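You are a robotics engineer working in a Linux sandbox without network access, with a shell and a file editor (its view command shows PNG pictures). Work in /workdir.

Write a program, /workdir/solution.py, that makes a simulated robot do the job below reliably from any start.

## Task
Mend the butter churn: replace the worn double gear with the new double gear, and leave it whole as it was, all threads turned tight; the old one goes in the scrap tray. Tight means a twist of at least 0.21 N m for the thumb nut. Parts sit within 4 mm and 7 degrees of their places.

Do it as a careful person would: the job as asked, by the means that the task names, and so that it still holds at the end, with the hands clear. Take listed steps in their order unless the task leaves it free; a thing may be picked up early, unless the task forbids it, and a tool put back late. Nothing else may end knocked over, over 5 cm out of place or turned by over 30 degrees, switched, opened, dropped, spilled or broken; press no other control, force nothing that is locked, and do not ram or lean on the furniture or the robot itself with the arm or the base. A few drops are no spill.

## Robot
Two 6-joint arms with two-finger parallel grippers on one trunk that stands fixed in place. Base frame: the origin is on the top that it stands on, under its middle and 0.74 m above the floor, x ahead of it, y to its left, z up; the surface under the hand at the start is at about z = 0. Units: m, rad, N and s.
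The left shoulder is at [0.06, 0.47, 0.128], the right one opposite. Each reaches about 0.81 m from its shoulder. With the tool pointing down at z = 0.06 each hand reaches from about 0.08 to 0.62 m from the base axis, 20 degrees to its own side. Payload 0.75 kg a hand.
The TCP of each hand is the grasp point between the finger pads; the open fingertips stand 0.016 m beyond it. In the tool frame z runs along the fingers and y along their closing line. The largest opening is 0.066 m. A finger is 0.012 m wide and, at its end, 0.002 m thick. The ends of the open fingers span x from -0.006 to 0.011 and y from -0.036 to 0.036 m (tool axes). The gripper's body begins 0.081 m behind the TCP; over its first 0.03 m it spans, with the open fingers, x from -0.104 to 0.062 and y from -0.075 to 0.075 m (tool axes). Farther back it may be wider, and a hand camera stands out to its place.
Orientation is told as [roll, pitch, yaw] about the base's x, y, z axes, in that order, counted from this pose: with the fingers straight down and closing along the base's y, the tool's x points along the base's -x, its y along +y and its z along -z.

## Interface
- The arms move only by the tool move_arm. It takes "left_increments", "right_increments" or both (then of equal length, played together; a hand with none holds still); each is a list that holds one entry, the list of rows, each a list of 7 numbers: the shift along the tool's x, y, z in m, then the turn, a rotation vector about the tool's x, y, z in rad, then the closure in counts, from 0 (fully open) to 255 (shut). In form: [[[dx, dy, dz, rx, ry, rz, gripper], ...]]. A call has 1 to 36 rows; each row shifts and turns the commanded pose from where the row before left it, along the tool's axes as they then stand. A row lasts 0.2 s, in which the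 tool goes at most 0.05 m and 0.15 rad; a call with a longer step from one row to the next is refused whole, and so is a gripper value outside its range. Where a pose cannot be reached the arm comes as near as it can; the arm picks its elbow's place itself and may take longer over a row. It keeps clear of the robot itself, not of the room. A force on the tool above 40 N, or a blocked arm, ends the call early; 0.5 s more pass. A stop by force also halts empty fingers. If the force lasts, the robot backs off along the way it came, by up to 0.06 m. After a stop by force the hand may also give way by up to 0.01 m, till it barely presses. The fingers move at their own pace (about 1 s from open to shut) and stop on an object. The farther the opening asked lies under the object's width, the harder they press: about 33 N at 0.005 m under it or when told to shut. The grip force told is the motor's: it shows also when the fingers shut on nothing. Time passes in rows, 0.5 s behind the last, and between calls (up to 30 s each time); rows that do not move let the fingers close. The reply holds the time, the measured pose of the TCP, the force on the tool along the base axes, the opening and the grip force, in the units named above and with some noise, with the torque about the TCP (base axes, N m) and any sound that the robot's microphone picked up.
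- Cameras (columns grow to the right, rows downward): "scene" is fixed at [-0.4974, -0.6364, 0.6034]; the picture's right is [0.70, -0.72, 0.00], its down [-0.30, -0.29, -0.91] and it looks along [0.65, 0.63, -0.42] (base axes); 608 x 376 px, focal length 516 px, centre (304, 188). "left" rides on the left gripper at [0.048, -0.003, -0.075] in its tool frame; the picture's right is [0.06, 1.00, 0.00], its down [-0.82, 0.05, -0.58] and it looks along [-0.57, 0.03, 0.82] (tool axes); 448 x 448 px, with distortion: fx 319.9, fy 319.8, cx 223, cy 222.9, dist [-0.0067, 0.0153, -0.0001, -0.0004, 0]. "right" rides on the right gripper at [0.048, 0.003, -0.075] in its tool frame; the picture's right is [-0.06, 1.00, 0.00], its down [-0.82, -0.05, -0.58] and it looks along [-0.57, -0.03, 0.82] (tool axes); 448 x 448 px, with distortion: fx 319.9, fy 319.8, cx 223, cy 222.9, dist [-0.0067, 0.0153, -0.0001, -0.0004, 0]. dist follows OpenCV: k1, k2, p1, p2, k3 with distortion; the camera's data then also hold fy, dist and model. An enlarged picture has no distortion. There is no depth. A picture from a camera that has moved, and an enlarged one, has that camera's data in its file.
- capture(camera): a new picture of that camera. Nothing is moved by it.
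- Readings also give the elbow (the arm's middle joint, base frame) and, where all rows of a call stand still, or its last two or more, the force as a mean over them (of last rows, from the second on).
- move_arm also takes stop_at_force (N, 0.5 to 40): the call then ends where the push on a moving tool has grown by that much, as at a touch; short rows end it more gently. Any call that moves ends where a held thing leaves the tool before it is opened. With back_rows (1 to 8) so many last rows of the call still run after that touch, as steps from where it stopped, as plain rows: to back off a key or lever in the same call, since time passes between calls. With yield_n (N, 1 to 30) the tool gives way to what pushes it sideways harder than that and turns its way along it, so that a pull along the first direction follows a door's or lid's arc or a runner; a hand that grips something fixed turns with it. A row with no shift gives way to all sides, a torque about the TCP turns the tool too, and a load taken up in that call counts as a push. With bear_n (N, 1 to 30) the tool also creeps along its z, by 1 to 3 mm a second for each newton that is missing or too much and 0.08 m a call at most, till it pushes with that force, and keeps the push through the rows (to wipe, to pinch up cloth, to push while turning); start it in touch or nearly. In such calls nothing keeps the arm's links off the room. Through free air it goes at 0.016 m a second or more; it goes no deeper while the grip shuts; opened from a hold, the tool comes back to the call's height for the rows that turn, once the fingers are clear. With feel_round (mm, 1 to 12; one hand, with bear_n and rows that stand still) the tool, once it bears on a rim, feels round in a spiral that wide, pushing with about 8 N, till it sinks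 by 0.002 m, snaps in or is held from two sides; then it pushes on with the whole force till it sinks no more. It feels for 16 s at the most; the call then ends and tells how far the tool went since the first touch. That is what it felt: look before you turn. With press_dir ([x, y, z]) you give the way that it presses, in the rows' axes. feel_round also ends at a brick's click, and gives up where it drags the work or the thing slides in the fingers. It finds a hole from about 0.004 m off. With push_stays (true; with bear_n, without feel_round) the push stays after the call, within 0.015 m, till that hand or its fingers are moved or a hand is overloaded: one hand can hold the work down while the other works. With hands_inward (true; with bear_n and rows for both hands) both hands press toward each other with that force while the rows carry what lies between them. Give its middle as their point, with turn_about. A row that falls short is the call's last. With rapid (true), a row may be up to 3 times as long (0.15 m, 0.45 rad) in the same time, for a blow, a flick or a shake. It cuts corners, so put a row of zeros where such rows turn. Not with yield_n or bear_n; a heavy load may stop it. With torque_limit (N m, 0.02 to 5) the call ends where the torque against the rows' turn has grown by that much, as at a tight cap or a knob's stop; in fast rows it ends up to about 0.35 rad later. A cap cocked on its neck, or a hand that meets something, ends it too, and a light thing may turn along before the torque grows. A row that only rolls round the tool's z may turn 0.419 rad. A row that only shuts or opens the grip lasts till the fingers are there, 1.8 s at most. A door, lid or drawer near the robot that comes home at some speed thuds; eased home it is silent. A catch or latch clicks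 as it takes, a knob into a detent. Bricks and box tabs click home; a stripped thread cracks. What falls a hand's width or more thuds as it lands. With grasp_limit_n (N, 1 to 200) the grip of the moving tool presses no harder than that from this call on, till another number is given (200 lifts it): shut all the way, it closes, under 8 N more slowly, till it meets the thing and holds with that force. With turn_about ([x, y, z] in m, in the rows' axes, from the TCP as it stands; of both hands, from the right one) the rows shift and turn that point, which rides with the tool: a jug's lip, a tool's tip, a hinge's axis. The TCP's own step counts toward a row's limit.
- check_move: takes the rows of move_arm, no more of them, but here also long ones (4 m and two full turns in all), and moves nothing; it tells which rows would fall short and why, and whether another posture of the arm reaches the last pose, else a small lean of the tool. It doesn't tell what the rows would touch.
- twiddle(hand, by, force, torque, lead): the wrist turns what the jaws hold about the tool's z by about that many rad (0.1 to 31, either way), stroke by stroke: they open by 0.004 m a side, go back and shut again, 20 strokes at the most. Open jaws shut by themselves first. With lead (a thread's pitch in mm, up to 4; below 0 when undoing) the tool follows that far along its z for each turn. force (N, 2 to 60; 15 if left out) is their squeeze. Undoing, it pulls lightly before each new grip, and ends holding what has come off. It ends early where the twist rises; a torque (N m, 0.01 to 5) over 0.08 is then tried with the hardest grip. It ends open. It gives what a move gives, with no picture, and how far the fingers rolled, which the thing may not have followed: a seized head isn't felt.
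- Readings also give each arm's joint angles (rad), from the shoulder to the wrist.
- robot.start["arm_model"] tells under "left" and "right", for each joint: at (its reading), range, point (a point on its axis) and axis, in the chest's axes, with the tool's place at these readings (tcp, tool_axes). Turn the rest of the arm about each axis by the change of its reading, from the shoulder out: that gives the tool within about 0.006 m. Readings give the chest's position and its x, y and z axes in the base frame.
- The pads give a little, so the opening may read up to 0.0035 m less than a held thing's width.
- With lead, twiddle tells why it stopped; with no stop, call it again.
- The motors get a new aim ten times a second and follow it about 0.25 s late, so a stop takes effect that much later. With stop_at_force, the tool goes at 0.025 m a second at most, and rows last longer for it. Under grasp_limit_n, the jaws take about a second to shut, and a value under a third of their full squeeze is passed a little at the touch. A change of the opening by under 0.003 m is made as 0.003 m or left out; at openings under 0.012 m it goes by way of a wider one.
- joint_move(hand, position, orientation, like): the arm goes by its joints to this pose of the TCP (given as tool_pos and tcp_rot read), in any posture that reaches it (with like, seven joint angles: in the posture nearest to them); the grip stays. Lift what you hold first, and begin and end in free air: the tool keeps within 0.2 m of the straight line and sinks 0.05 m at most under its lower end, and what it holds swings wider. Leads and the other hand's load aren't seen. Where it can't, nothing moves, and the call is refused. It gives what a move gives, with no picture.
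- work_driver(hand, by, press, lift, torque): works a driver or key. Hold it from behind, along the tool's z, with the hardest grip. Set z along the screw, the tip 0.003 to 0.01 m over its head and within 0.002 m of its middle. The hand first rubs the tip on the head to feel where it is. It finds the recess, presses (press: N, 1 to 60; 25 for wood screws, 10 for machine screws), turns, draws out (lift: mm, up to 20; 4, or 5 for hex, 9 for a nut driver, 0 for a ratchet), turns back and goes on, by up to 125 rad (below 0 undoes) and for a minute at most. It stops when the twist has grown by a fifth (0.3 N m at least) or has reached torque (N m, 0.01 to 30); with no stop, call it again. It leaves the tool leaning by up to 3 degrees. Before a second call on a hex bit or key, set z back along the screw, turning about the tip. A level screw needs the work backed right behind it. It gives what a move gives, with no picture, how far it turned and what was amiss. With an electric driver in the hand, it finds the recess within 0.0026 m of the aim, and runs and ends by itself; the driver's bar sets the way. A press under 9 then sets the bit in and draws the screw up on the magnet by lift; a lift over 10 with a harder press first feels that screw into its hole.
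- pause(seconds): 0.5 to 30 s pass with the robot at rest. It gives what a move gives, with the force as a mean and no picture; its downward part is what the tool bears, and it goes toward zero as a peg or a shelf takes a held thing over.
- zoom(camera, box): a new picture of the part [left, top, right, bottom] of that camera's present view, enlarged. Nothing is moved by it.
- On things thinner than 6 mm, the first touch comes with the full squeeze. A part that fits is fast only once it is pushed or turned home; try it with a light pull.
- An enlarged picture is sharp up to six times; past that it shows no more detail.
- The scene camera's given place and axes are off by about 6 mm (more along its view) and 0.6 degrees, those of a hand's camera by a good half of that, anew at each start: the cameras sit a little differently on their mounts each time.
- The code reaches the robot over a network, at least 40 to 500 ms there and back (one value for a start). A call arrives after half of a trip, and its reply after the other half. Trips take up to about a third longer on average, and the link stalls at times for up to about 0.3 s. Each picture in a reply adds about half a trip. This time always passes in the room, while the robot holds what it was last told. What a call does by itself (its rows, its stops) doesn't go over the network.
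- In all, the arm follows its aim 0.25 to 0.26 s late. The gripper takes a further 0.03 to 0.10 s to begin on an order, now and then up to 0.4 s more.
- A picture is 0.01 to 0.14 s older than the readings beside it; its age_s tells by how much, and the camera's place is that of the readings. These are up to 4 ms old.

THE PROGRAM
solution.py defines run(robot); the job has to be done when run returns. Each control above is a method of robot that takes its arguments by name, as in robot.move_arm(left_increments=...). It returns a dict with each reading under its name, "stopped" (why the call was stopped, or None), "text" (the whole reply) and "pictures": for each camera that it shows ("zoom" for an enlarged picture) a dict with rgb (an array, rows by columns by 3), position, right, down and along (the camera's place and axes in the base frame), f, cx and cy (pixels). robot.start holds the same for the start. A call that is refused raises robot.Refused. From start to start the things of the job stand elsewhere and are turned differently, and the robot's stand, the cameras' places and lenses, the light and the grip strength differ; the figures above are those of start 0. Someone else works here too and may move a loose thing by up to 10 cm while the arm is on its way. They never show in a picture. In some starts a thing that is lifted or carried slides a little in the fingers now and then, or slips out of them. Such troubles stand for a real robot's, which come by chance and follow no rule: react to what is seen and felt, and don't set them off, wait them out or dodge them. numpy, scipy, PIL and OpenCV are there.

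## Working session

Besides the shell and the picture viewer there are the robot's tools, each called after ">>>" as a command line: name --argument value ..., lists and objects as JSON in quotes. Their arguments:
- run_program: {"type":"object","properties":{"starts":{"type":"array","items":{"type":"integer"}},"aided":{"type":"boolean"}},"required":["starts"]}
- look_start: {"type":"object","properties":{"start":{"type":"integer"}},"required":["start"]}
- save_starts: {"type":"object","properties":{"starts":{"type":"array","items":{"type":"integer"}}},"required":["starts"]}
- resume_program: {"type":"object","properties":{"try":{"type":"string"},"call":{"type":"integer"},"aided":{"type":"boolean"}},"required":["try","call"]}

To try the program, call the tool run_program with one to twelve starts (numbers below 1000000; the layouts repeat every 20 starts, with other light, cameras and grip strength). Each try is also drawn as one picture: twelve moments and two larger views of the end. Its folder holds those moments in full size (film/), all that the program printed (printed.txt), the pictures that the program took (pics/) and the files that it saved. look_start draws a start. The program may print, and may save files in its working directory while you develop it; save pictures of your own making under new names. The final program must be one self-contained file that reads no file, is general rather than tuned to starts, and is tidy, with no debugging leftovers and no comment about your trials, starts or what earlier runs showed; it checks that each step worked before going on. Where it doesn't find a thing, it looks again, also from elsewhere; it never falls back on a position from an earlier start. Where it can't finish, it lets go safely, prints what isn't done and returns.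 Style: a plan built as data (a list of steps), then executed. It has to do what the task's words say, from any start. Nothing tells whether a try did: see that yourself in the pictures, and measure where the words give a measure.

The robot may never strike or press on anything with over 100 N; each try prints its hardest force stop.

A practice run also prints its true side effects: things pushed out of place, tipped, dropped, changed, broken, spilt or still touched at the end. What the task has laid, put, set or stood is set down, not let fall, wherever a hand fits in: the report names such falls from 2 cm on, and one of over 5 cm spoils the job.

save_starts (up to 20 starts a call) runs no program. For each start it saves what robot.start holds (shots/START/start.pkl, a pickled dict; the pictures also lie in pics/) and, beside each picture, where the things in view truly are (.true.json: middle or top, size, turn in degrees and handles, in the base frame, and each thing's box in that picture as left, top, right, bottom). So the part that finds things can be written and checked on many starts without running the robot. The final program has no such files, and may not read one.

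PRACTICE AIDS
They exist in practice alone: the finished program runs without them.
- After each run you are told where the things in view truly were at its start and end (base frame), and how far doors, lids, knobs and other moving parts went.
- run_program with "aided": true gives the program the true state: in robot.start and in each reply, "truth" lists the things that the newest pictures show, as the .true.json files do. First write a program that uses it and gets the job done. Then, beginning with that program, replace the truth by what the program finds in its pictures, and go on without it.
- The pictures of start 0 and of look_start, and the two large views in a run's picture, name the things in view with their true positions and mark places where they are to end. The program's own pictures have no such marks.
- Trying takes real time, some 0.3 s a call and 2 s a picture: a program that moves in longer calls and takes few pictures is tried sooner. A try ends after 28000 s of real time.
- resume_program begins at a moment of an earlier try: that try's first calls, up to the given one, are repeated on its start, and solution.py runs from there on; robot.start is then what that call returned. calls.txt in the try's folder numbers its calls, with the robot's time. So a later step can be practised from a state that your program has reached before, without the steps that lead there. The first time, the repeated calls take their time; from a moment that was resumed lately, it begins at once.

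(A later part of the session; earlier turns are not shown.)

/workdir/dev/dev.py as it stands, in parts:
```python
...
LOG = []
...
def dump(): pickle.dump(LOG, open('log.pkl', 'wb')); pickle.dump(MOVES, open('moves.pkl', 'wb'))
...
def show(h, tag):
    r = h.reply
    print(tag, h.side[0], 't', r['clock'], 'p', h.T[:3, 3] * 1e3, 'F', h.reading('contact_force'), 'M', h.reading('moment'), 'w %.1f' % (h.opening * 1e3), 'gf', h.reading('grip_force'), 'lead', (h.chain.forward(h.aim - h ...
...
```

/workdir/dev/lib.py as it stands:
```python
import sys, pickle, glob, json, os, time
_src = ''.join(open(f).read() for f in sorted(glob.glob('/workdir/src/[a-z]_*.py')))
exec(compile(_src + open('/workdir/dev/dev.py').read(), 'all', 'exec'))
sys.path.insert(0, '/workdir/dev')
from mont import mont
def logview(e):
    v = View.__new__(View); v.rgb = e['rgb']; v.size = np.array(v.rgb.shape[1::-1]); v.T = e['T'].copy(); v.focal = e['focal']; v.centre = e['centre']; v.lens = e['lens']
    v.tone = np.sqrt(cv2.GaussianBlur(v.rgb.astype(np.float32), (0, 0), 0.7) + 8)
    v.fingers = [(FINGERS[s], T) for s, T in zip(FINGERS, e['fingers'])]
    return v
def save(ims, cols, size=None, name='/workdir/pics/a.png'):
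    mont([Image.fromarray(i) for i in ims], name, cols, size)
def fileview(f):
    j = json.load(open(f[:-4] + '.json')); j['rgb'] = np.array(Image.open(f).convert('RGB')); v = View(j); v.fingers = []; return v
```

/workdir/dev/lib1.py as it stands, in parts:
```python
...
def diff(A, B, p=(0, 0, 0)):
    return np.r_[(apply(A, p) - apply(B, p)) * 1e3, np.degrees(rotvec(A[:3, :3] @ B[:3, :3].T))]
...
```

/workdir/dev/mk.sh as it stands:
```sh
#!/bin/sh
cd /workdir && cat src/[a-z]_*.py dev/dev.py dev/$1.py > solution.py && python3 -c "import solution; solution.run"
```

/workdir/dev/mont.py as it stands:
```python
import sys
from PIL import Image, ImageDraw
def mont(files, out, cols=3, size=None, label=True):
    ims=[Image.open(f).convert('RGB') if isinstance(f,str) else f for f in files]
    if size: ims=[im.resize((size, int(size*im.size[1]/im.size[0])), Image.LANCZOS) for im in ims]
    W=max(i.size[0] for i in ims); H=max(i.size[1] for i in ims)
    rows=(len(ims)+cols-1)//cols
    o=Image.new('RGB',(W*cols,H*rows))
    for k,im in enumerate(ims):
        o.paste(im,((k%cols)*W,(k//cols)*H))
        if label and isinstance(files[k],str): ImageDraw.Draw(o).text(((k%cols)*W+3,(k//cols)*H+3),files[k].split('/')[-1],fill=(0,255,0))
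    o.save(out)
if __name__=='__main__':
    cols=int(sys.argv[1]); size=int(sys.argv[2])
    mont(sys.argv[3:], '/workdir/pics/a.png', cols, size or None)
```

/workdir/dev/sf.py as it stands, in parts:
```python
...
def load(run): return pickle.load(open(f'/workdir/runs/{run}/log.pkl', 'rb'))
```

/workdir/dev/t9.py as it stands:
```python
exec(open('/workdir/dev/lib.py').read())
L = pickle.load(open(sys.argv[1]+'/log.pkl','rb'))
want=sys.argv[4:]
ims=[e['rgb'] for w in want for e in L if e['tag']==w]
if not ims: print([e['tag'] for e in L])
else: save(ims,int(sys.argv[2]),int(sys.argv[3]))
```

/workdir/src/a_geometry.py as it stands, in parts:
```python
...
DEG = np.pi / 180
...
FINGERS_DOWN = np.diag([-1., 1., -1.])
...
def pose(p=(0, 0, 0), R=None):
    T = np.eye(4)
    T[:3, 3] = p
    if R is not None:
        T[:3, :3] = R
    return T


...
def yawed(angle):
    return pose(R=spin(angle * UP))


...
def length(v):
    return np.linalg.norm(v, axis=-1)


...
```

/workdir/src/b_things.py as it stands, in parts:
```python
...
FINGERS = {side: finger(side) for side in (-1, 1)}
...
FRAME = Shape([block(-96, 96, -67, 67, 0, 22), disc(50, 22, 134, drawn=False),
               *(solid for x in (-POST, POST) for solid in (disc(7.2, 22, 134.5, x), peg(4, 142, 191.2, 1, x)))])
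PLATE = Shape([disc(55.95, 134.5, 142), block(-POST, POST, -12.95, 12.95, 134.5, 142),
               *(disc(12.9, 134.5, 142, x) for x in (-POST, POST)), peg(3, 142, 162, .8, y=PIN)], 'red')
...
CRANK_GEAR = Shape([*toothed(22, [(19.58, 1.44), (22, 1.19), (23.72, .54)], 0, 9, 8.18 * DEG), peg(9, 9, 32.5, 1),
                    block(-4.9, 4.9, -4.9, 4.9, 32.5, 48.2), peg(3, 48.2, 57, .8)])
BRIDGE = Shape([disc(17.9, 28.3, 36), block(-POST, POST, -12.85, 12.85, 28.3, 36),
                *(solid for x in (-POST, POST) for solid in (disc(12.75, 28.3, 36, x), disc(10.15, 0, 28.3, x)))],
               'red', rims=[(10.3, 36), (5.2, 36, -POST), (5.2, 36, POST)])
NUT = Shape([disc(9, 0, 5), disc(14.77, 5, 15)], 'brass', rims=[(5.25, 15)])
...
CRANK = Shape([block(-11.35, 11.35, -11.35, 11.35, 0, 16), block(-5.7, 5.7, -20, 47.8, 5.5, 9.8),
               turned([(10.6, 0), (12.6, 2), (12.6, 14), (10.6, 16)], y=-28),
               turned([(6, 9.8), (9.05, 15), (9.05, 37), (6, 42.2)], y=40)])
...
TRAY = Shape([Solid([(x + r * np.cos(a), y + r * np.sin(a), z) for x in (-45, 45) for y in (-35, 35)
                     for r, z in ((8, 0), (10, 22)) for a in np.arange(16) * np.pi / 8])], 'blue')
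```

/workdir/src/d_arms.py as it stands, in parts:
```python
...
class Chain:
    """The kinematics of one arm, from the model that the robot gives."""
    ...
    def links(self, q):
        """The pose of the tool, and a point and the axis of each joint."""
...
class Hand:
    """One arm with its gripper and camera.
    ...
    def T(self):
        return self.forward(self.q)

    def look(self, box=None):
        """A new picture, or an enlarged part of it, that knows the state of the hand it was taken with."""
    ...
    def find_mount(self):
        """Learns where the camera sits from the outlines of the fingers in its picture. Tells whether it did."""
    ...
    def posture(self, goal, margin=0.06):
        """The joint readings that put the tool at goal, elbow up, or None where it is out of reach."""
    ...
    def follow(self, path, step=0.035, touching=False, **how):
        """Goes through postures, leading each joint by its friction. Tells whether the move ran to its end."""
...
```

View /workdir/pics/a.png

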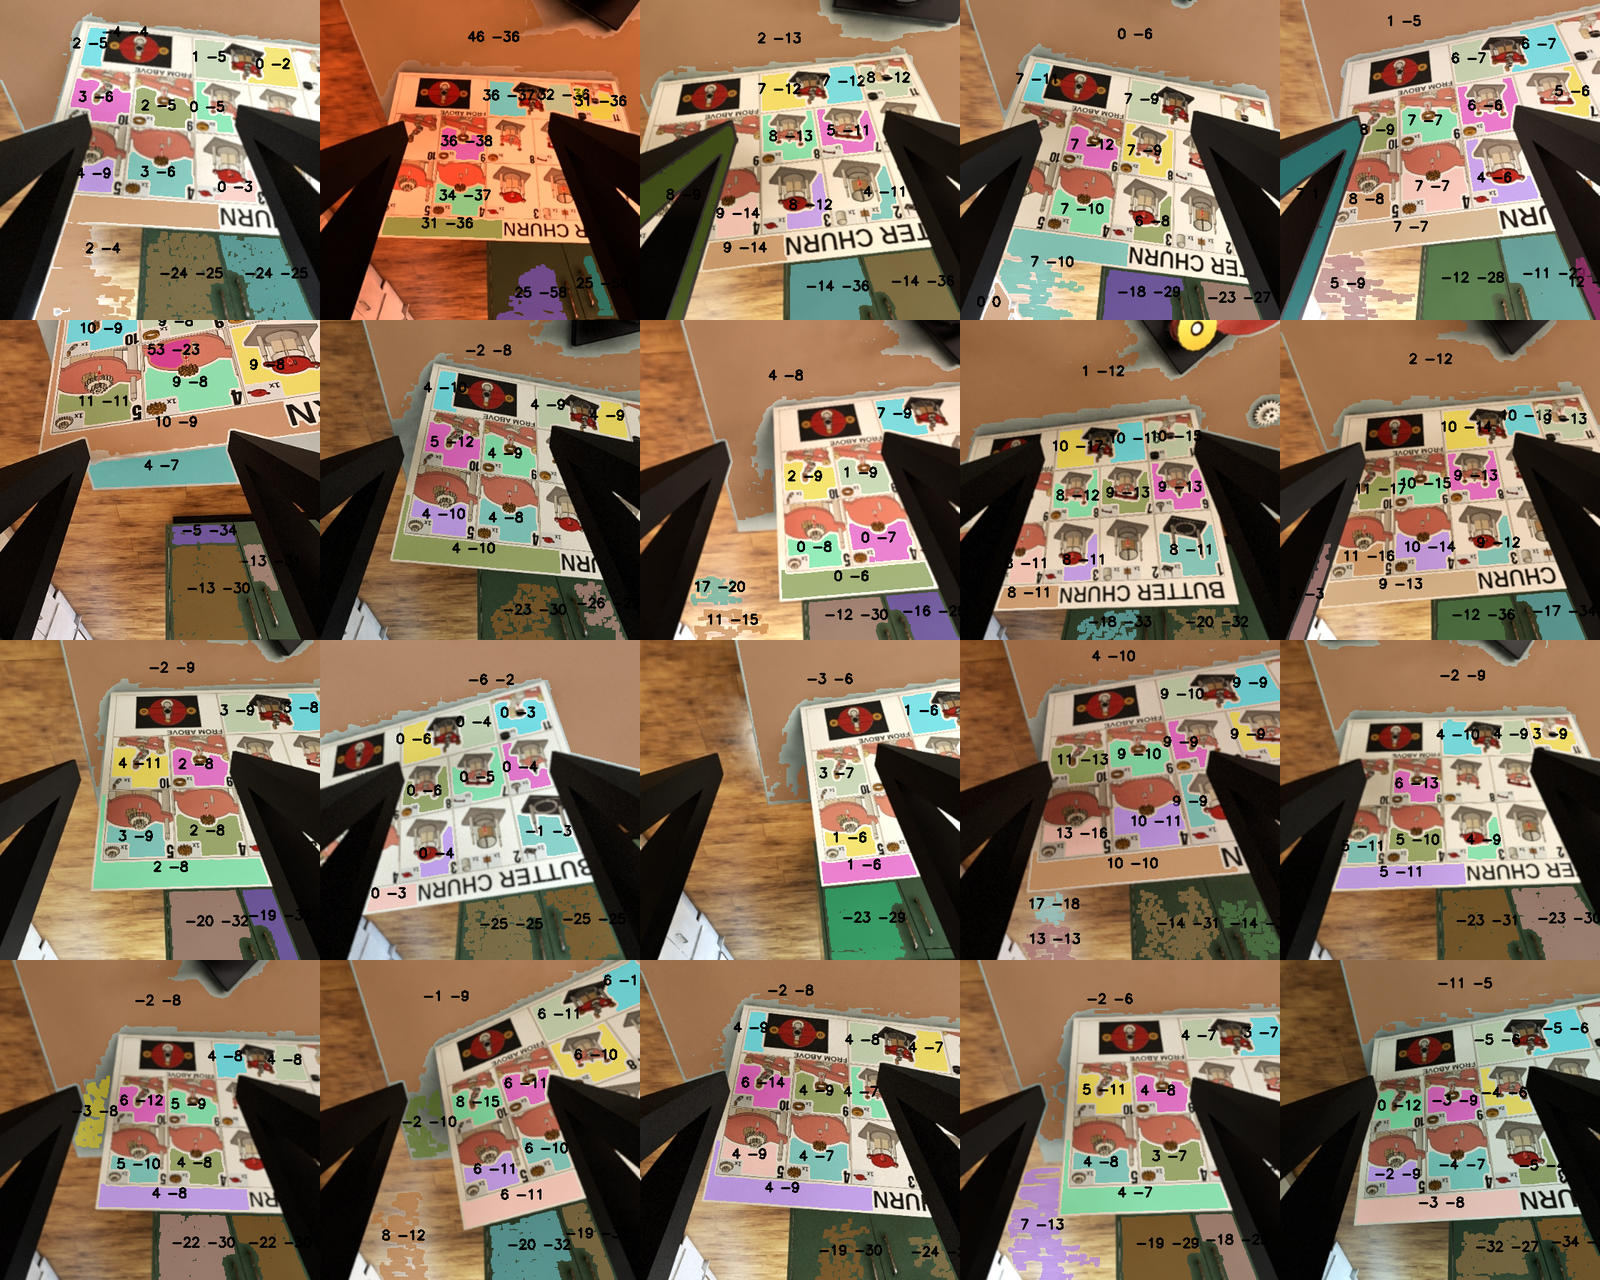

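```bash
cd /workdir && ls runs/002_start1 runs/002_start1/* shots/1/pics | head -50; python3 dev/mont.py 3 500 shots/1/pics/000_right.png shots/1/pics/000_left.png shots/1/pics/000_scene.png $(ls runs/002_start1/pics/*.png 2>/dev/null | head -3)
```

```text
runs/002_start1:
pics

runs/002_start1/pics:
000_left.json
000_left.png
000_right.json
000_right.png
000_scene.json
000_scene.png

shots/1/pics:
000_left.json
000_left.png
000_left.true.json
000_right.json
000_right.png
000_right.true.json
000_scene.json
000_scene.png
000_scene.true.json
```

View /workdir/pics/a.png

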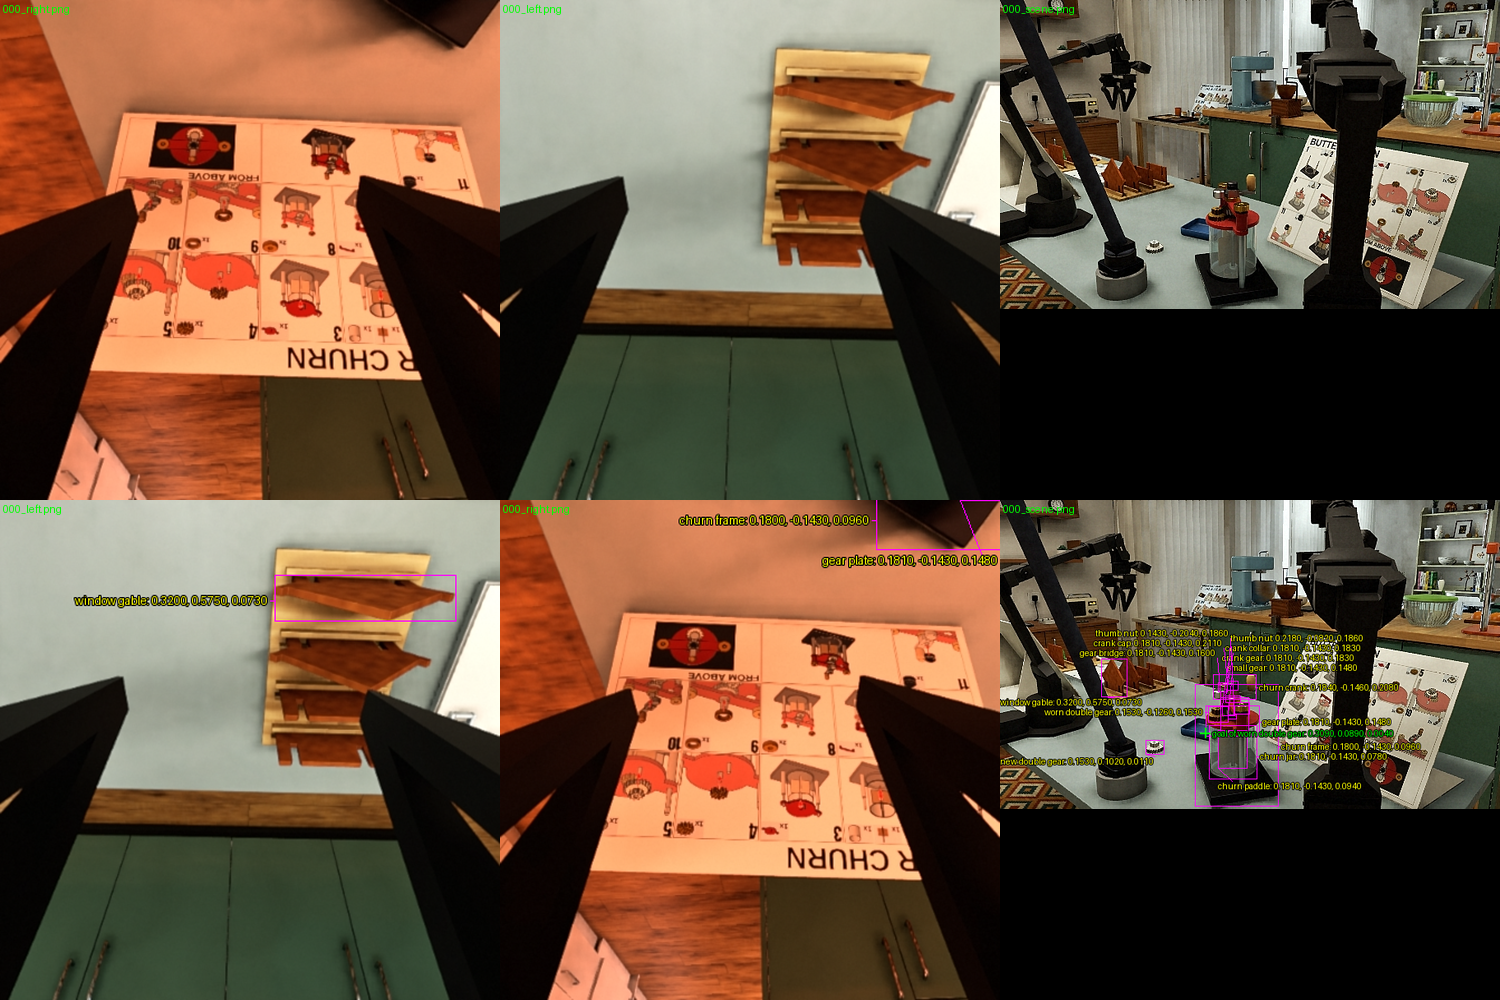

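```bash
cd /workdir && cat > dev/e11.py <<'EOF'
def run2(robot):
    hands = [Hand(robot, s) for s in ('left', 'right')]
    pickle.dump({k: v for k, v in robot.start.items()}, open('start.pkl', 'wb'))
    for h, s in zip(hands, (-1, 1)):
        for k, az in enumerate((-30, 20, 45, 70, 95)):
            G = pose(h.shoulder * [1, 1, 0]) @ yawed(s * az * DEG) @ pose([.2 if k else .15, 0, .36], FINGERS_DOWN)
            ok = h.follow([h.posture(G)])
            if k == 3: print('mount', h.find_mount(), h.mount[:3, 3] * 1e3)
            v = h.look(); LOG.append(dict(tag='survey', side=h.side, rgb=v.rgb, T=v.T, focal=v.focal, centre=v.centre, lens=v.lens, fingers=[T for _, T in v.fingers], q=v.q))
            if not ok: show(h, 'stop')
        for e in LOG:
            if e['side'] == h.side: e['mount'] = h.mount
        h.follow([h.posture(pose(h.shoulder * [1, 1, 0]) @ pose([.2, 0, .36], FINGERS_DOWN))])
EOF
sh dev/mk.sh e11
```

```text
(no output)
```

>>> run_program --starts '[1,5,12,21]' --aided true

```text
start 1: the program ran to its end; ended at 32 s after 24 calls; force stops 0; side effects: none; picture: runs/018_start1/film.png
truly, at the start (base frame, m): churn frame middle [0.18, -0.143, 0.096], turned -122.0 degrees; churn jar middle [0.181, -0.143, 0.078], turned -122.0 degrees; churn paddle middle [0.181, -0.143, 0.094], turned -122.0 degrees; gear plate middle [0.181, -0.143, 0.148], turned -122.0 degrees; small gear middle [0.181, -0.143, 0.148], turned -122.0 degrees; new double gear middle [0.153, 0.102, 0.011], turned -78.0 degrees; crank gear middle [0.181, -0.143, 0.183], turned -122.0 degrees; gear bridge middle [0.181, -0.143, 0.16], turned -122.0 degrees; crank collar middle [0.181, -0.143, 0.183], turned -122.0 degrees; churn crank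 middle [0.184, -0.146, 0.208], turned -122.0 degrees; crank cap middle [0.181, -0.143, 0.211], turned -122.0 degrees; thumb nut middle [0.218, -0.082, 0.186], turned -122.0 degrees; thumb nut middle [0.143, -0.204, 0.186], turned -122.0 degrees; worn double gear middle [0.153, -0.126, 0.153], turned -122.0 degrees; churn scrap top [0.309, 0.089, 0.004], turned 106.0 degrees; window gable middle [0.32, 0.575, 0.073], turned 90.0 degrees
truly, at the end (base frame, m): churn frame middle [0.18, -0.143, 0.096], turned -122.0 degrees; churn jar middle [0.181, -0.143, 0.078], turned -122.0 degrees; churn paddle middle [0.181, -0.143, 0.094], turned -122.0 degrees; gear plate middle [0.181, -0.143, 0.148], turned -122.0 degrees; small gear middle [0.181, -0.143, 0.148], turned -122.0 degrees; new double gear middle [0.153, 0.102, 0.011], turned -78.0 degrees; crank gear middle [0.181, -0.143, 0.183], turned -122.0 degrees; gear bridge middle [0.181, -0.143, 0.16], turned -122.0 degrees; crank collar middle [0.181, -0.143, 0.183], turned -122.0 degrees; churn crank middle [0.184, -0.146, 0.208], turned -122.0 degrees; crank cap middle [0.181, -0.143, 0.211], turned -122.0 degrees; thumb nut middle [0.218, -0.082, 0.186], turned -122.0 degrees; thumb nut middle [0.143, -0.204, 0.186], turned -122.0 degrees; worn double gear middle [0.153, -0.126, 0.153], turned -122.0 degrees; churn scrap top [0.309, 0.089, 0.004], turned 106.0 degrees; window gable middle [0.32, 0.575, 0.073], turned 90.0 degrees

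start 5: the program ran to its end; ended at 29 s after 24 calls; force stops 0; side effects: none; picture: runs/018_start5/film.png
truly, at the start (base frame, m): churn frame middle [0.053, -0.173, 0.096], turned -82.0 degrees; churn jar middle [0.053, -0.173, 0.078], turned -82.0 degrees; churn paddle middle [0.053, -0.173, 0.094], turned -82.0 degrees; gear plate middle [0.053, -0.173, 0.148], turned -82.0 degrees; new double gear middle [0.15, 0.097, 0.011], turned 165.0 degrees; crank gear middle [0.053, -0.173, 0.183], turned -82.0 degrees; gear bridge middle [0.053, -0.173, 0.16], turned -82.0 degrees; crank collar middle [0.053, -0.173, 0.183], turned -82.0 degrees; churn crank middle [0.057, -0.172, 0.208], turned -82.0 degrees; crank cap middle [0.053, -0.173, 0.211], turned -82.0 degrees; thumb nut middle [0.042, -0.101, 0.186], turned -82.0 degrees; thumb nut middle [0.063, -0.244, 0.186], turned -82.0 degrees; worn double gear middle [0.021, -0.177, 0.153], turned -82.0 degrees; leaflet middle [0.297, -0.26, 0.133], turned -85.0 degrees; window gable middle [0.32, 0.575, 0.073], turned 90.0 degrees; door gable middle [0.38, 0.575, 0.073], turned 90.0 degrees
truly, at the end (base frame, m): churn frame middle [0.053, -0.173, 0.096], turned -82.0 degrees; churn jar middle [0.053, -0.173, 0.078], turned -82.0 degrees; churn paddle middle [0.053, -0.173, 0.094], turned -82.0 degrees; gear plate middle [0.053, -0.173, 0.148], turned -82.0 degrees; new double gear middle [0.15, 0.097, 0.011], turned 165.0 degrees; crank gear middle [0.053, -0.173, 0.183], turned -82.0 degrees; gear bridge middle [0.053, -0.173, 0.16], turned -82.0 degrees; crank collar middle [0.053, -0.173, 0.183], turned -82.0 degrees; churn crank middle [0.057, -0.172, 0.208], turned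 -82.0 degrees; crank cap middle [0.053, -0.173, 0.211], turned -82.0 degrees; thumb nut middle [0.042, -0.101, 0.186], turned -82.0 degrees; thumb nut middle [0.063, -0.244, 0.186], turned -82.0 degrees; worn double gear middle [0.021, -0.177, 0.153], turned -82.0 degrees; churn scrap top [0.252, 0.194, 0.004], turned 82.0 degrees; window gable middle [0.32, 0.575, 0.073], turned 90.0 degrees; door gable middle [0.38, 0.575, 0.073], turned 90.0 degrees

start 12: the program ran to its end; ended at 29 s after 24 calls; force stops 0; side effects: none; picture: runs/018_start12/film.png
truly, at the start (base frame, m): churn frame middle [0.132, -0.213, 0.096], turned -21.0 degrees; churn jar middle [0.132, -0.213, 0.078], turned -21.0 degrees; churn paddle middle [0.132, -0.213, 0.094], turned -21.0 degrees; gear plate middle [0.132, -0.213, 0.148], turned -21.0 degrees; new double gear middle [0.114, 0.107, 0.011], turned 140.0 degrees; crank gear middle [0.132, -0.213, 0.183], turned -21.0 degrees; gear bridge middle [0.132, -0.213, 0.16], turned -21.0 degrees; crank collar middle [0.132, -0.213, 0.183], turned -21.0 degrees; churn crank middle [0.134, -0.209, 0.208], turned -21.0 degrees; crank cap middle [0.132, -0.213, 0.211], turned -21.0 degrees; thumb nut middle [0.2, -0.238, 0.186], turned -21.0 degrees; churn scrap top [0.256, 0.082, 0.004], turned -34.0 degrees; window gable middle [0.32, 0.575, 0.073], turned 90.0 degrees; door gable middle [0.38, 0.575, 0.073], turned 90.0 degrees; gingerbread wall middle [0.44, 0.575, 0.045], turned 90.0 degrees; biscuit rack middle [0.41, 0.575, 0.011], turned 90.0 degrees
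truly, at the end (base frame, m): churn frame middle [0.132, -0.213, 0.096], turned -21.0 degrees; churn jar middle [0.132, -0.213, 0.078], turned -21.0 degrees; churn paddle middle [0.132, -0.213, 0.094], turned -21.0 degrees; gear plate middle [0.132, -0.213, 0.148], turned -21.0 degrees; small gear middle [0.132, -0.213, 0.148], turned -21.0 degrees; new double gear middle [0.114, 0.107, 0.011], turned 140.0 degrees; crank gear middle [0.132, -0.213, 0.183], turned -21.0 degrees; gear bridge middle [0.132, -0.213, 0.16], turned -21.0 degrees; crank collar middle [0.132, -0.213, 0.183], turned -21.0 degrees; churn crank middle [0.134, -0.209, 0.208], turned -21.0 degrees; crank cap middle [0.132, -0.213, 0.211], turned -21.0 degrees; thumb nut middle [0.065, -0.188, 0.186], turned -21.0 degrees; thumb nut middle [0.2, -0.238, 0.186], turned -21.0 degrees; worn double gear middle [0.121, -0.243, 0.153], turned -21.0 degrees; churn scrap top [0.256, 0.082, 0.004], turned -34.0 degrees; leaflet middle [0.476, -0.24, 0.133], turned -86.0 degrees

start 21: the program ran to its end; ended at 28 s after 24 calls; force stops 0; side effects: none; picture: runs/018_start21/film.png
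truly, at the start (base frame, m): churn frame middle [0.18, -0.143, 0.096], turned -122.0 degrees; churn jar middle [0.181, -0.143, 0.078], turned -122.0 degrees; churn paddle middle [0.181, -0.143, 0.094], turned -122.0 degrees; gear plate middle [0.181, -0.143, 0.148], turned -122.0 degrees; new double gear middle [0.153, 0.102, 0.011], turned -78.0 degrees; crank gear middle [0.181, -0.143, 0.183], turned -122.0 degrees; gear bridge middle [0.181, -0.143, 0.16], turned -122.0 degrees; crank collar middle [0.181, -0.143, 0.183], turned -122.0 degrees; churn crank middle [0.184, -0.146, 0.208], turned -122.0 degrees; crank cap middle [0.181, -0.143, 0.211], turned -122.0 degrees; thumb nut middle [0.218, -0.082, 0.186], turned -122.0 degrees; thumb nut middle [0.143, -0.204, 0.186], turned -122.0 degrees; worn double gear middle [0.153, -0.126, 0.153], turned -122.0 degrees; churn scrap top [0.309, 0.089, 0.004], turned 106.0 degrees; leaflet middle [0.443, -0.294, 0.133], turned -99.0 degrees; window gable middle [0.32, 0.575, 0.073], turned 90.0 degrees
truly, at the end (base frame, m): churn frame middle [0.18, -0.143, 0.096], turned -122.0 degrees; churn jar middle [0.181, -0.143, 0.078], turned -122.0 degrees; churn paddle middle [0.181, -0.143, 0.094], turned -122.0 degrees; gear plate middle [0.181, -0.143, 0.148], turned -122.0 degrees; small gear middle [0.181, -0.143, 0.148], turned -122.0 degrees; new double gear middle [0.153, 0.102, 0.011], turned -78.0 degrees; crank gear middle [0.181, -0.143, 0.183], turned -122.0 degrees; gear bridge middle [0.181, -0.143, 0.16], turned -122.0 degrees; crank collar middle [0.181, -0.143, 0.183], turned -122.0 degrees; churn crank middle [0.184, -0.146, 0.208], turned -122.0 degrees; crank cap middle [0.181, -0.143,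 0.211], turned -122.0 degrees; thumb nut middle [0.218, -0.082, 0.186], turned -122.0 degrees; thumb nut middle [0.143, -0.204, 0.186], turned -122.0 degrees; worn double gear middle [0.153, -0.126, 0.153], turned -122.0 degrees; churn scrap top [0.309, 0.089, 0.004], turned 106.0 degrees; window gable middle [0.32, 0.575, 0.073], turned 90.0 degrees
```

```bash
cd /workdir && cat runs/018_start*/out.txt; cat > dev/r2.py <<'EOF'
exec(open('/workdir/dev/lib.py').read())
ims=[]
for s in (1,21,5,12):
    L=pickle.load(open(f'runs/018_start{s}/log.pkl','rb'))
    ims+=[e['rgb'] for e in L]
save(ims,10,190)
EOF
python3 dev/r2.py
```

```text
mount True [ 48.71  -2.02 -72.44]
mount True [ 51.41   4.48 -78.48]
mount True [ 48.85  -5.73 -73.87]
mount True [ 44.19   4.16 -72.79]
mount True [ 48.19  -1.27 -74.08]
mount True [ 49.17   6.52 -76.47]
mount True [ 46.82  -1.52 -70.27]
mount True [ 50.94   4.31 -80.17]
```

View /workdir/pics/a.png

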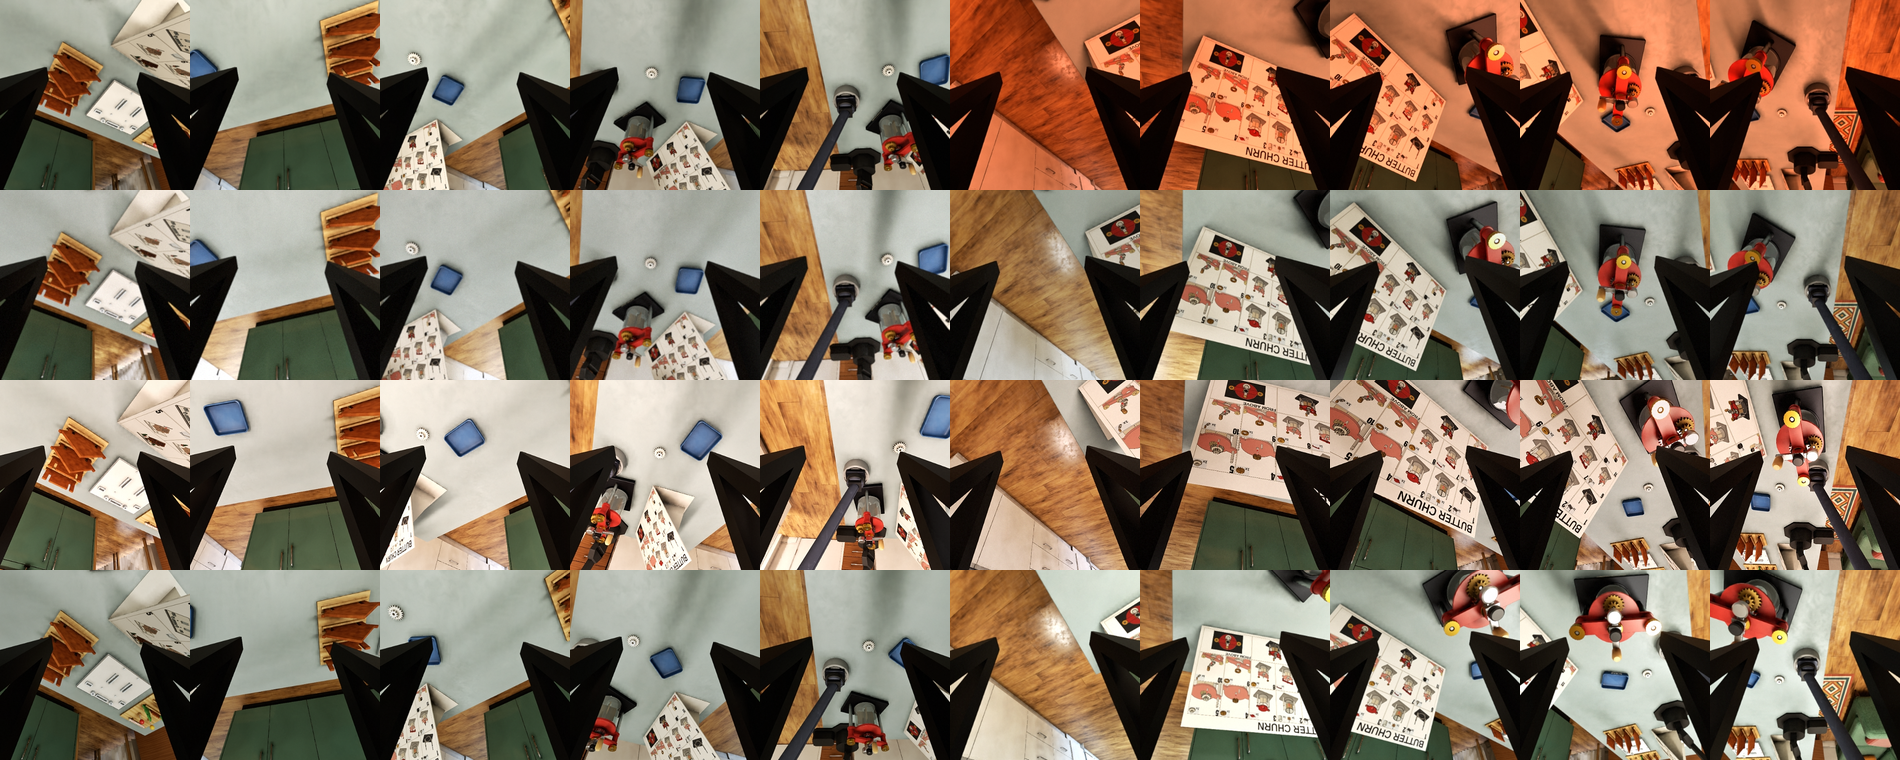

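```bash
cd /workdir && grep -l twiddle dev/*.py; ls runs/014_start2/pics | sed -n 20,32p; python3 - <<'EOF'
import json,glob
fs=sorted(glob.glob('/workdir/runs/014_start2/pics/*.json'))
for f in fs:
    if 'zoom' in f:
        i=fs.index(f); print(fs[i-1], json.load(open(fs[i-1]))); print(f, json.load(open(f))); break
EOF
python3 - <<'EOF'
import pickle,numpy as np
exec(open('/workdir/dev/lib.py').read())
st=pickle.load(open('/workdir/runs/018_start5/start.pkl','rb'))
c=Chain(st,'right'); T,p,a=c.links(c.rest); print(p, T[:3,3], length(np.diff(p,axis=0)), c.low,c.high)
print([ (k,len(s.points),len(s.corners),len(s.solids)) for k,s in dict(F=FRAME,P=PLATE,B=BRIDGE,C=CRANK,CG=CRANK_GEAR,N=NUT,T=TRAY,f=FINGERS[1]).items()])
print([x for x in st['truth'] if 'scrap' in x['name']], st['text'][-600:])
EOF
```

```text
dev/e4.py
015_right.png
016_zoom.json
016_zoom.png
020_right.json
020_right.png
025_right.json
025_right.png
028_right.json
028_right.png
029_right.json
029_right.png
030_zoom.json
030_zoom.png
/workdir/runs/014_start2/pics/015_right.json {'position': [0.1964, -0.1369, 0.3357], 'right': [-0.9715, 0.218, -0.0924], 'down': [0.1274, 0.81, 0.5723], 'along': [0.1996, 0.5443, -0.8148], 'f': 319.9, 'cx': 223.0, 'cy': 222.9, 'fy': 319.8, 'dist': [-0.0067, 0.0153, -0.0001, -0.0004, 0], 'model': 'radial', 'age_s': 0.036}
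/workdir/runs/014_start2/pics/016_zoom.json {'position': [0.1964, -0.1369, 0.3356], 'right': [-0.9715, 0.218, -0.0924], 'down': [0.1274, 0.8101, 0.5722], 'along': [0.1996, 0.5442, -0.8149], 'f': 1045.4, 'cx': 166.5, 'cy': 536.0, 'age_s': 0.03}
[[ 0.06 -0.47  0.08]
 [ 0.06 -0.47  0.13]
 [ 0.07 -0.47  0.43]
 [ 0.24 -0.4   0.5 ]
 [ 0.33 -0.36  0.54]
 [ 0.33 -0.36  0.43]] [ 0.33 -0.36  0.34] [0.05 0.31 0.2  0.1  0.1 ] [-3.05 -1.82  0.03 -3.05 -1.83 -3.05] [3.05 1.22 3.11 3.05 2.2  3.05]
[('F', 22608, 344, 6), ('P', 3736, 272, 5), ('B', 6641, 328, 6), ('C', 5123, 272, 4), ('CG', 5936, 568, 26), ('N', 1669, 128, 2), ('T', 2384, 128, 1), ('f', 520, 24, 3)]
[] 0.6]
left_moment: [-0.03, 0.01, 0.04]
left_gripper_width: 0.066
left_grip_force: 0.1
left_joint angles: [-0.003, -0.326, 0.0, 1.557, 0.002, 1.922, -0.003]
left_elbow: [0.02, 0.47, 0.431]
right_tool_pos: [0.3255, -0.3642, 0.3362]
right_tcp_rot: [-0.004, 0.011, 0.0]
right_contact_force: [-0.8, 0.7, 0.5]
right_moment: [0.01, -0.02, -0.02]
right_gripper_width: 0.066
right_grip_force: 0.0
right_joint angles: [0.379, -0.176, 0.0, 1.4, 0.002, 1.93, 0.379]
right_elbow: [0.0659, -0.4682, 0.4341]
chest position: [0.0, 0.0001, 0.1279]
chest axes: [[1.0, -0.0002, 0.0], [0.0002, 1.0, 0.0], [0.0, 0.0, 1.0]]
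```

```bash
cd /workdir && python3 dev/t9.py runs/014_start2 4 400 "cap near" "crank lifted" "collar lifted" "nut0 lifted" "bridge lifted" "cgear lifted" "worn lifted" "bare0" "crank table" "bridge table" "cap table" "nut1 table"
```

```text
(no output)
```

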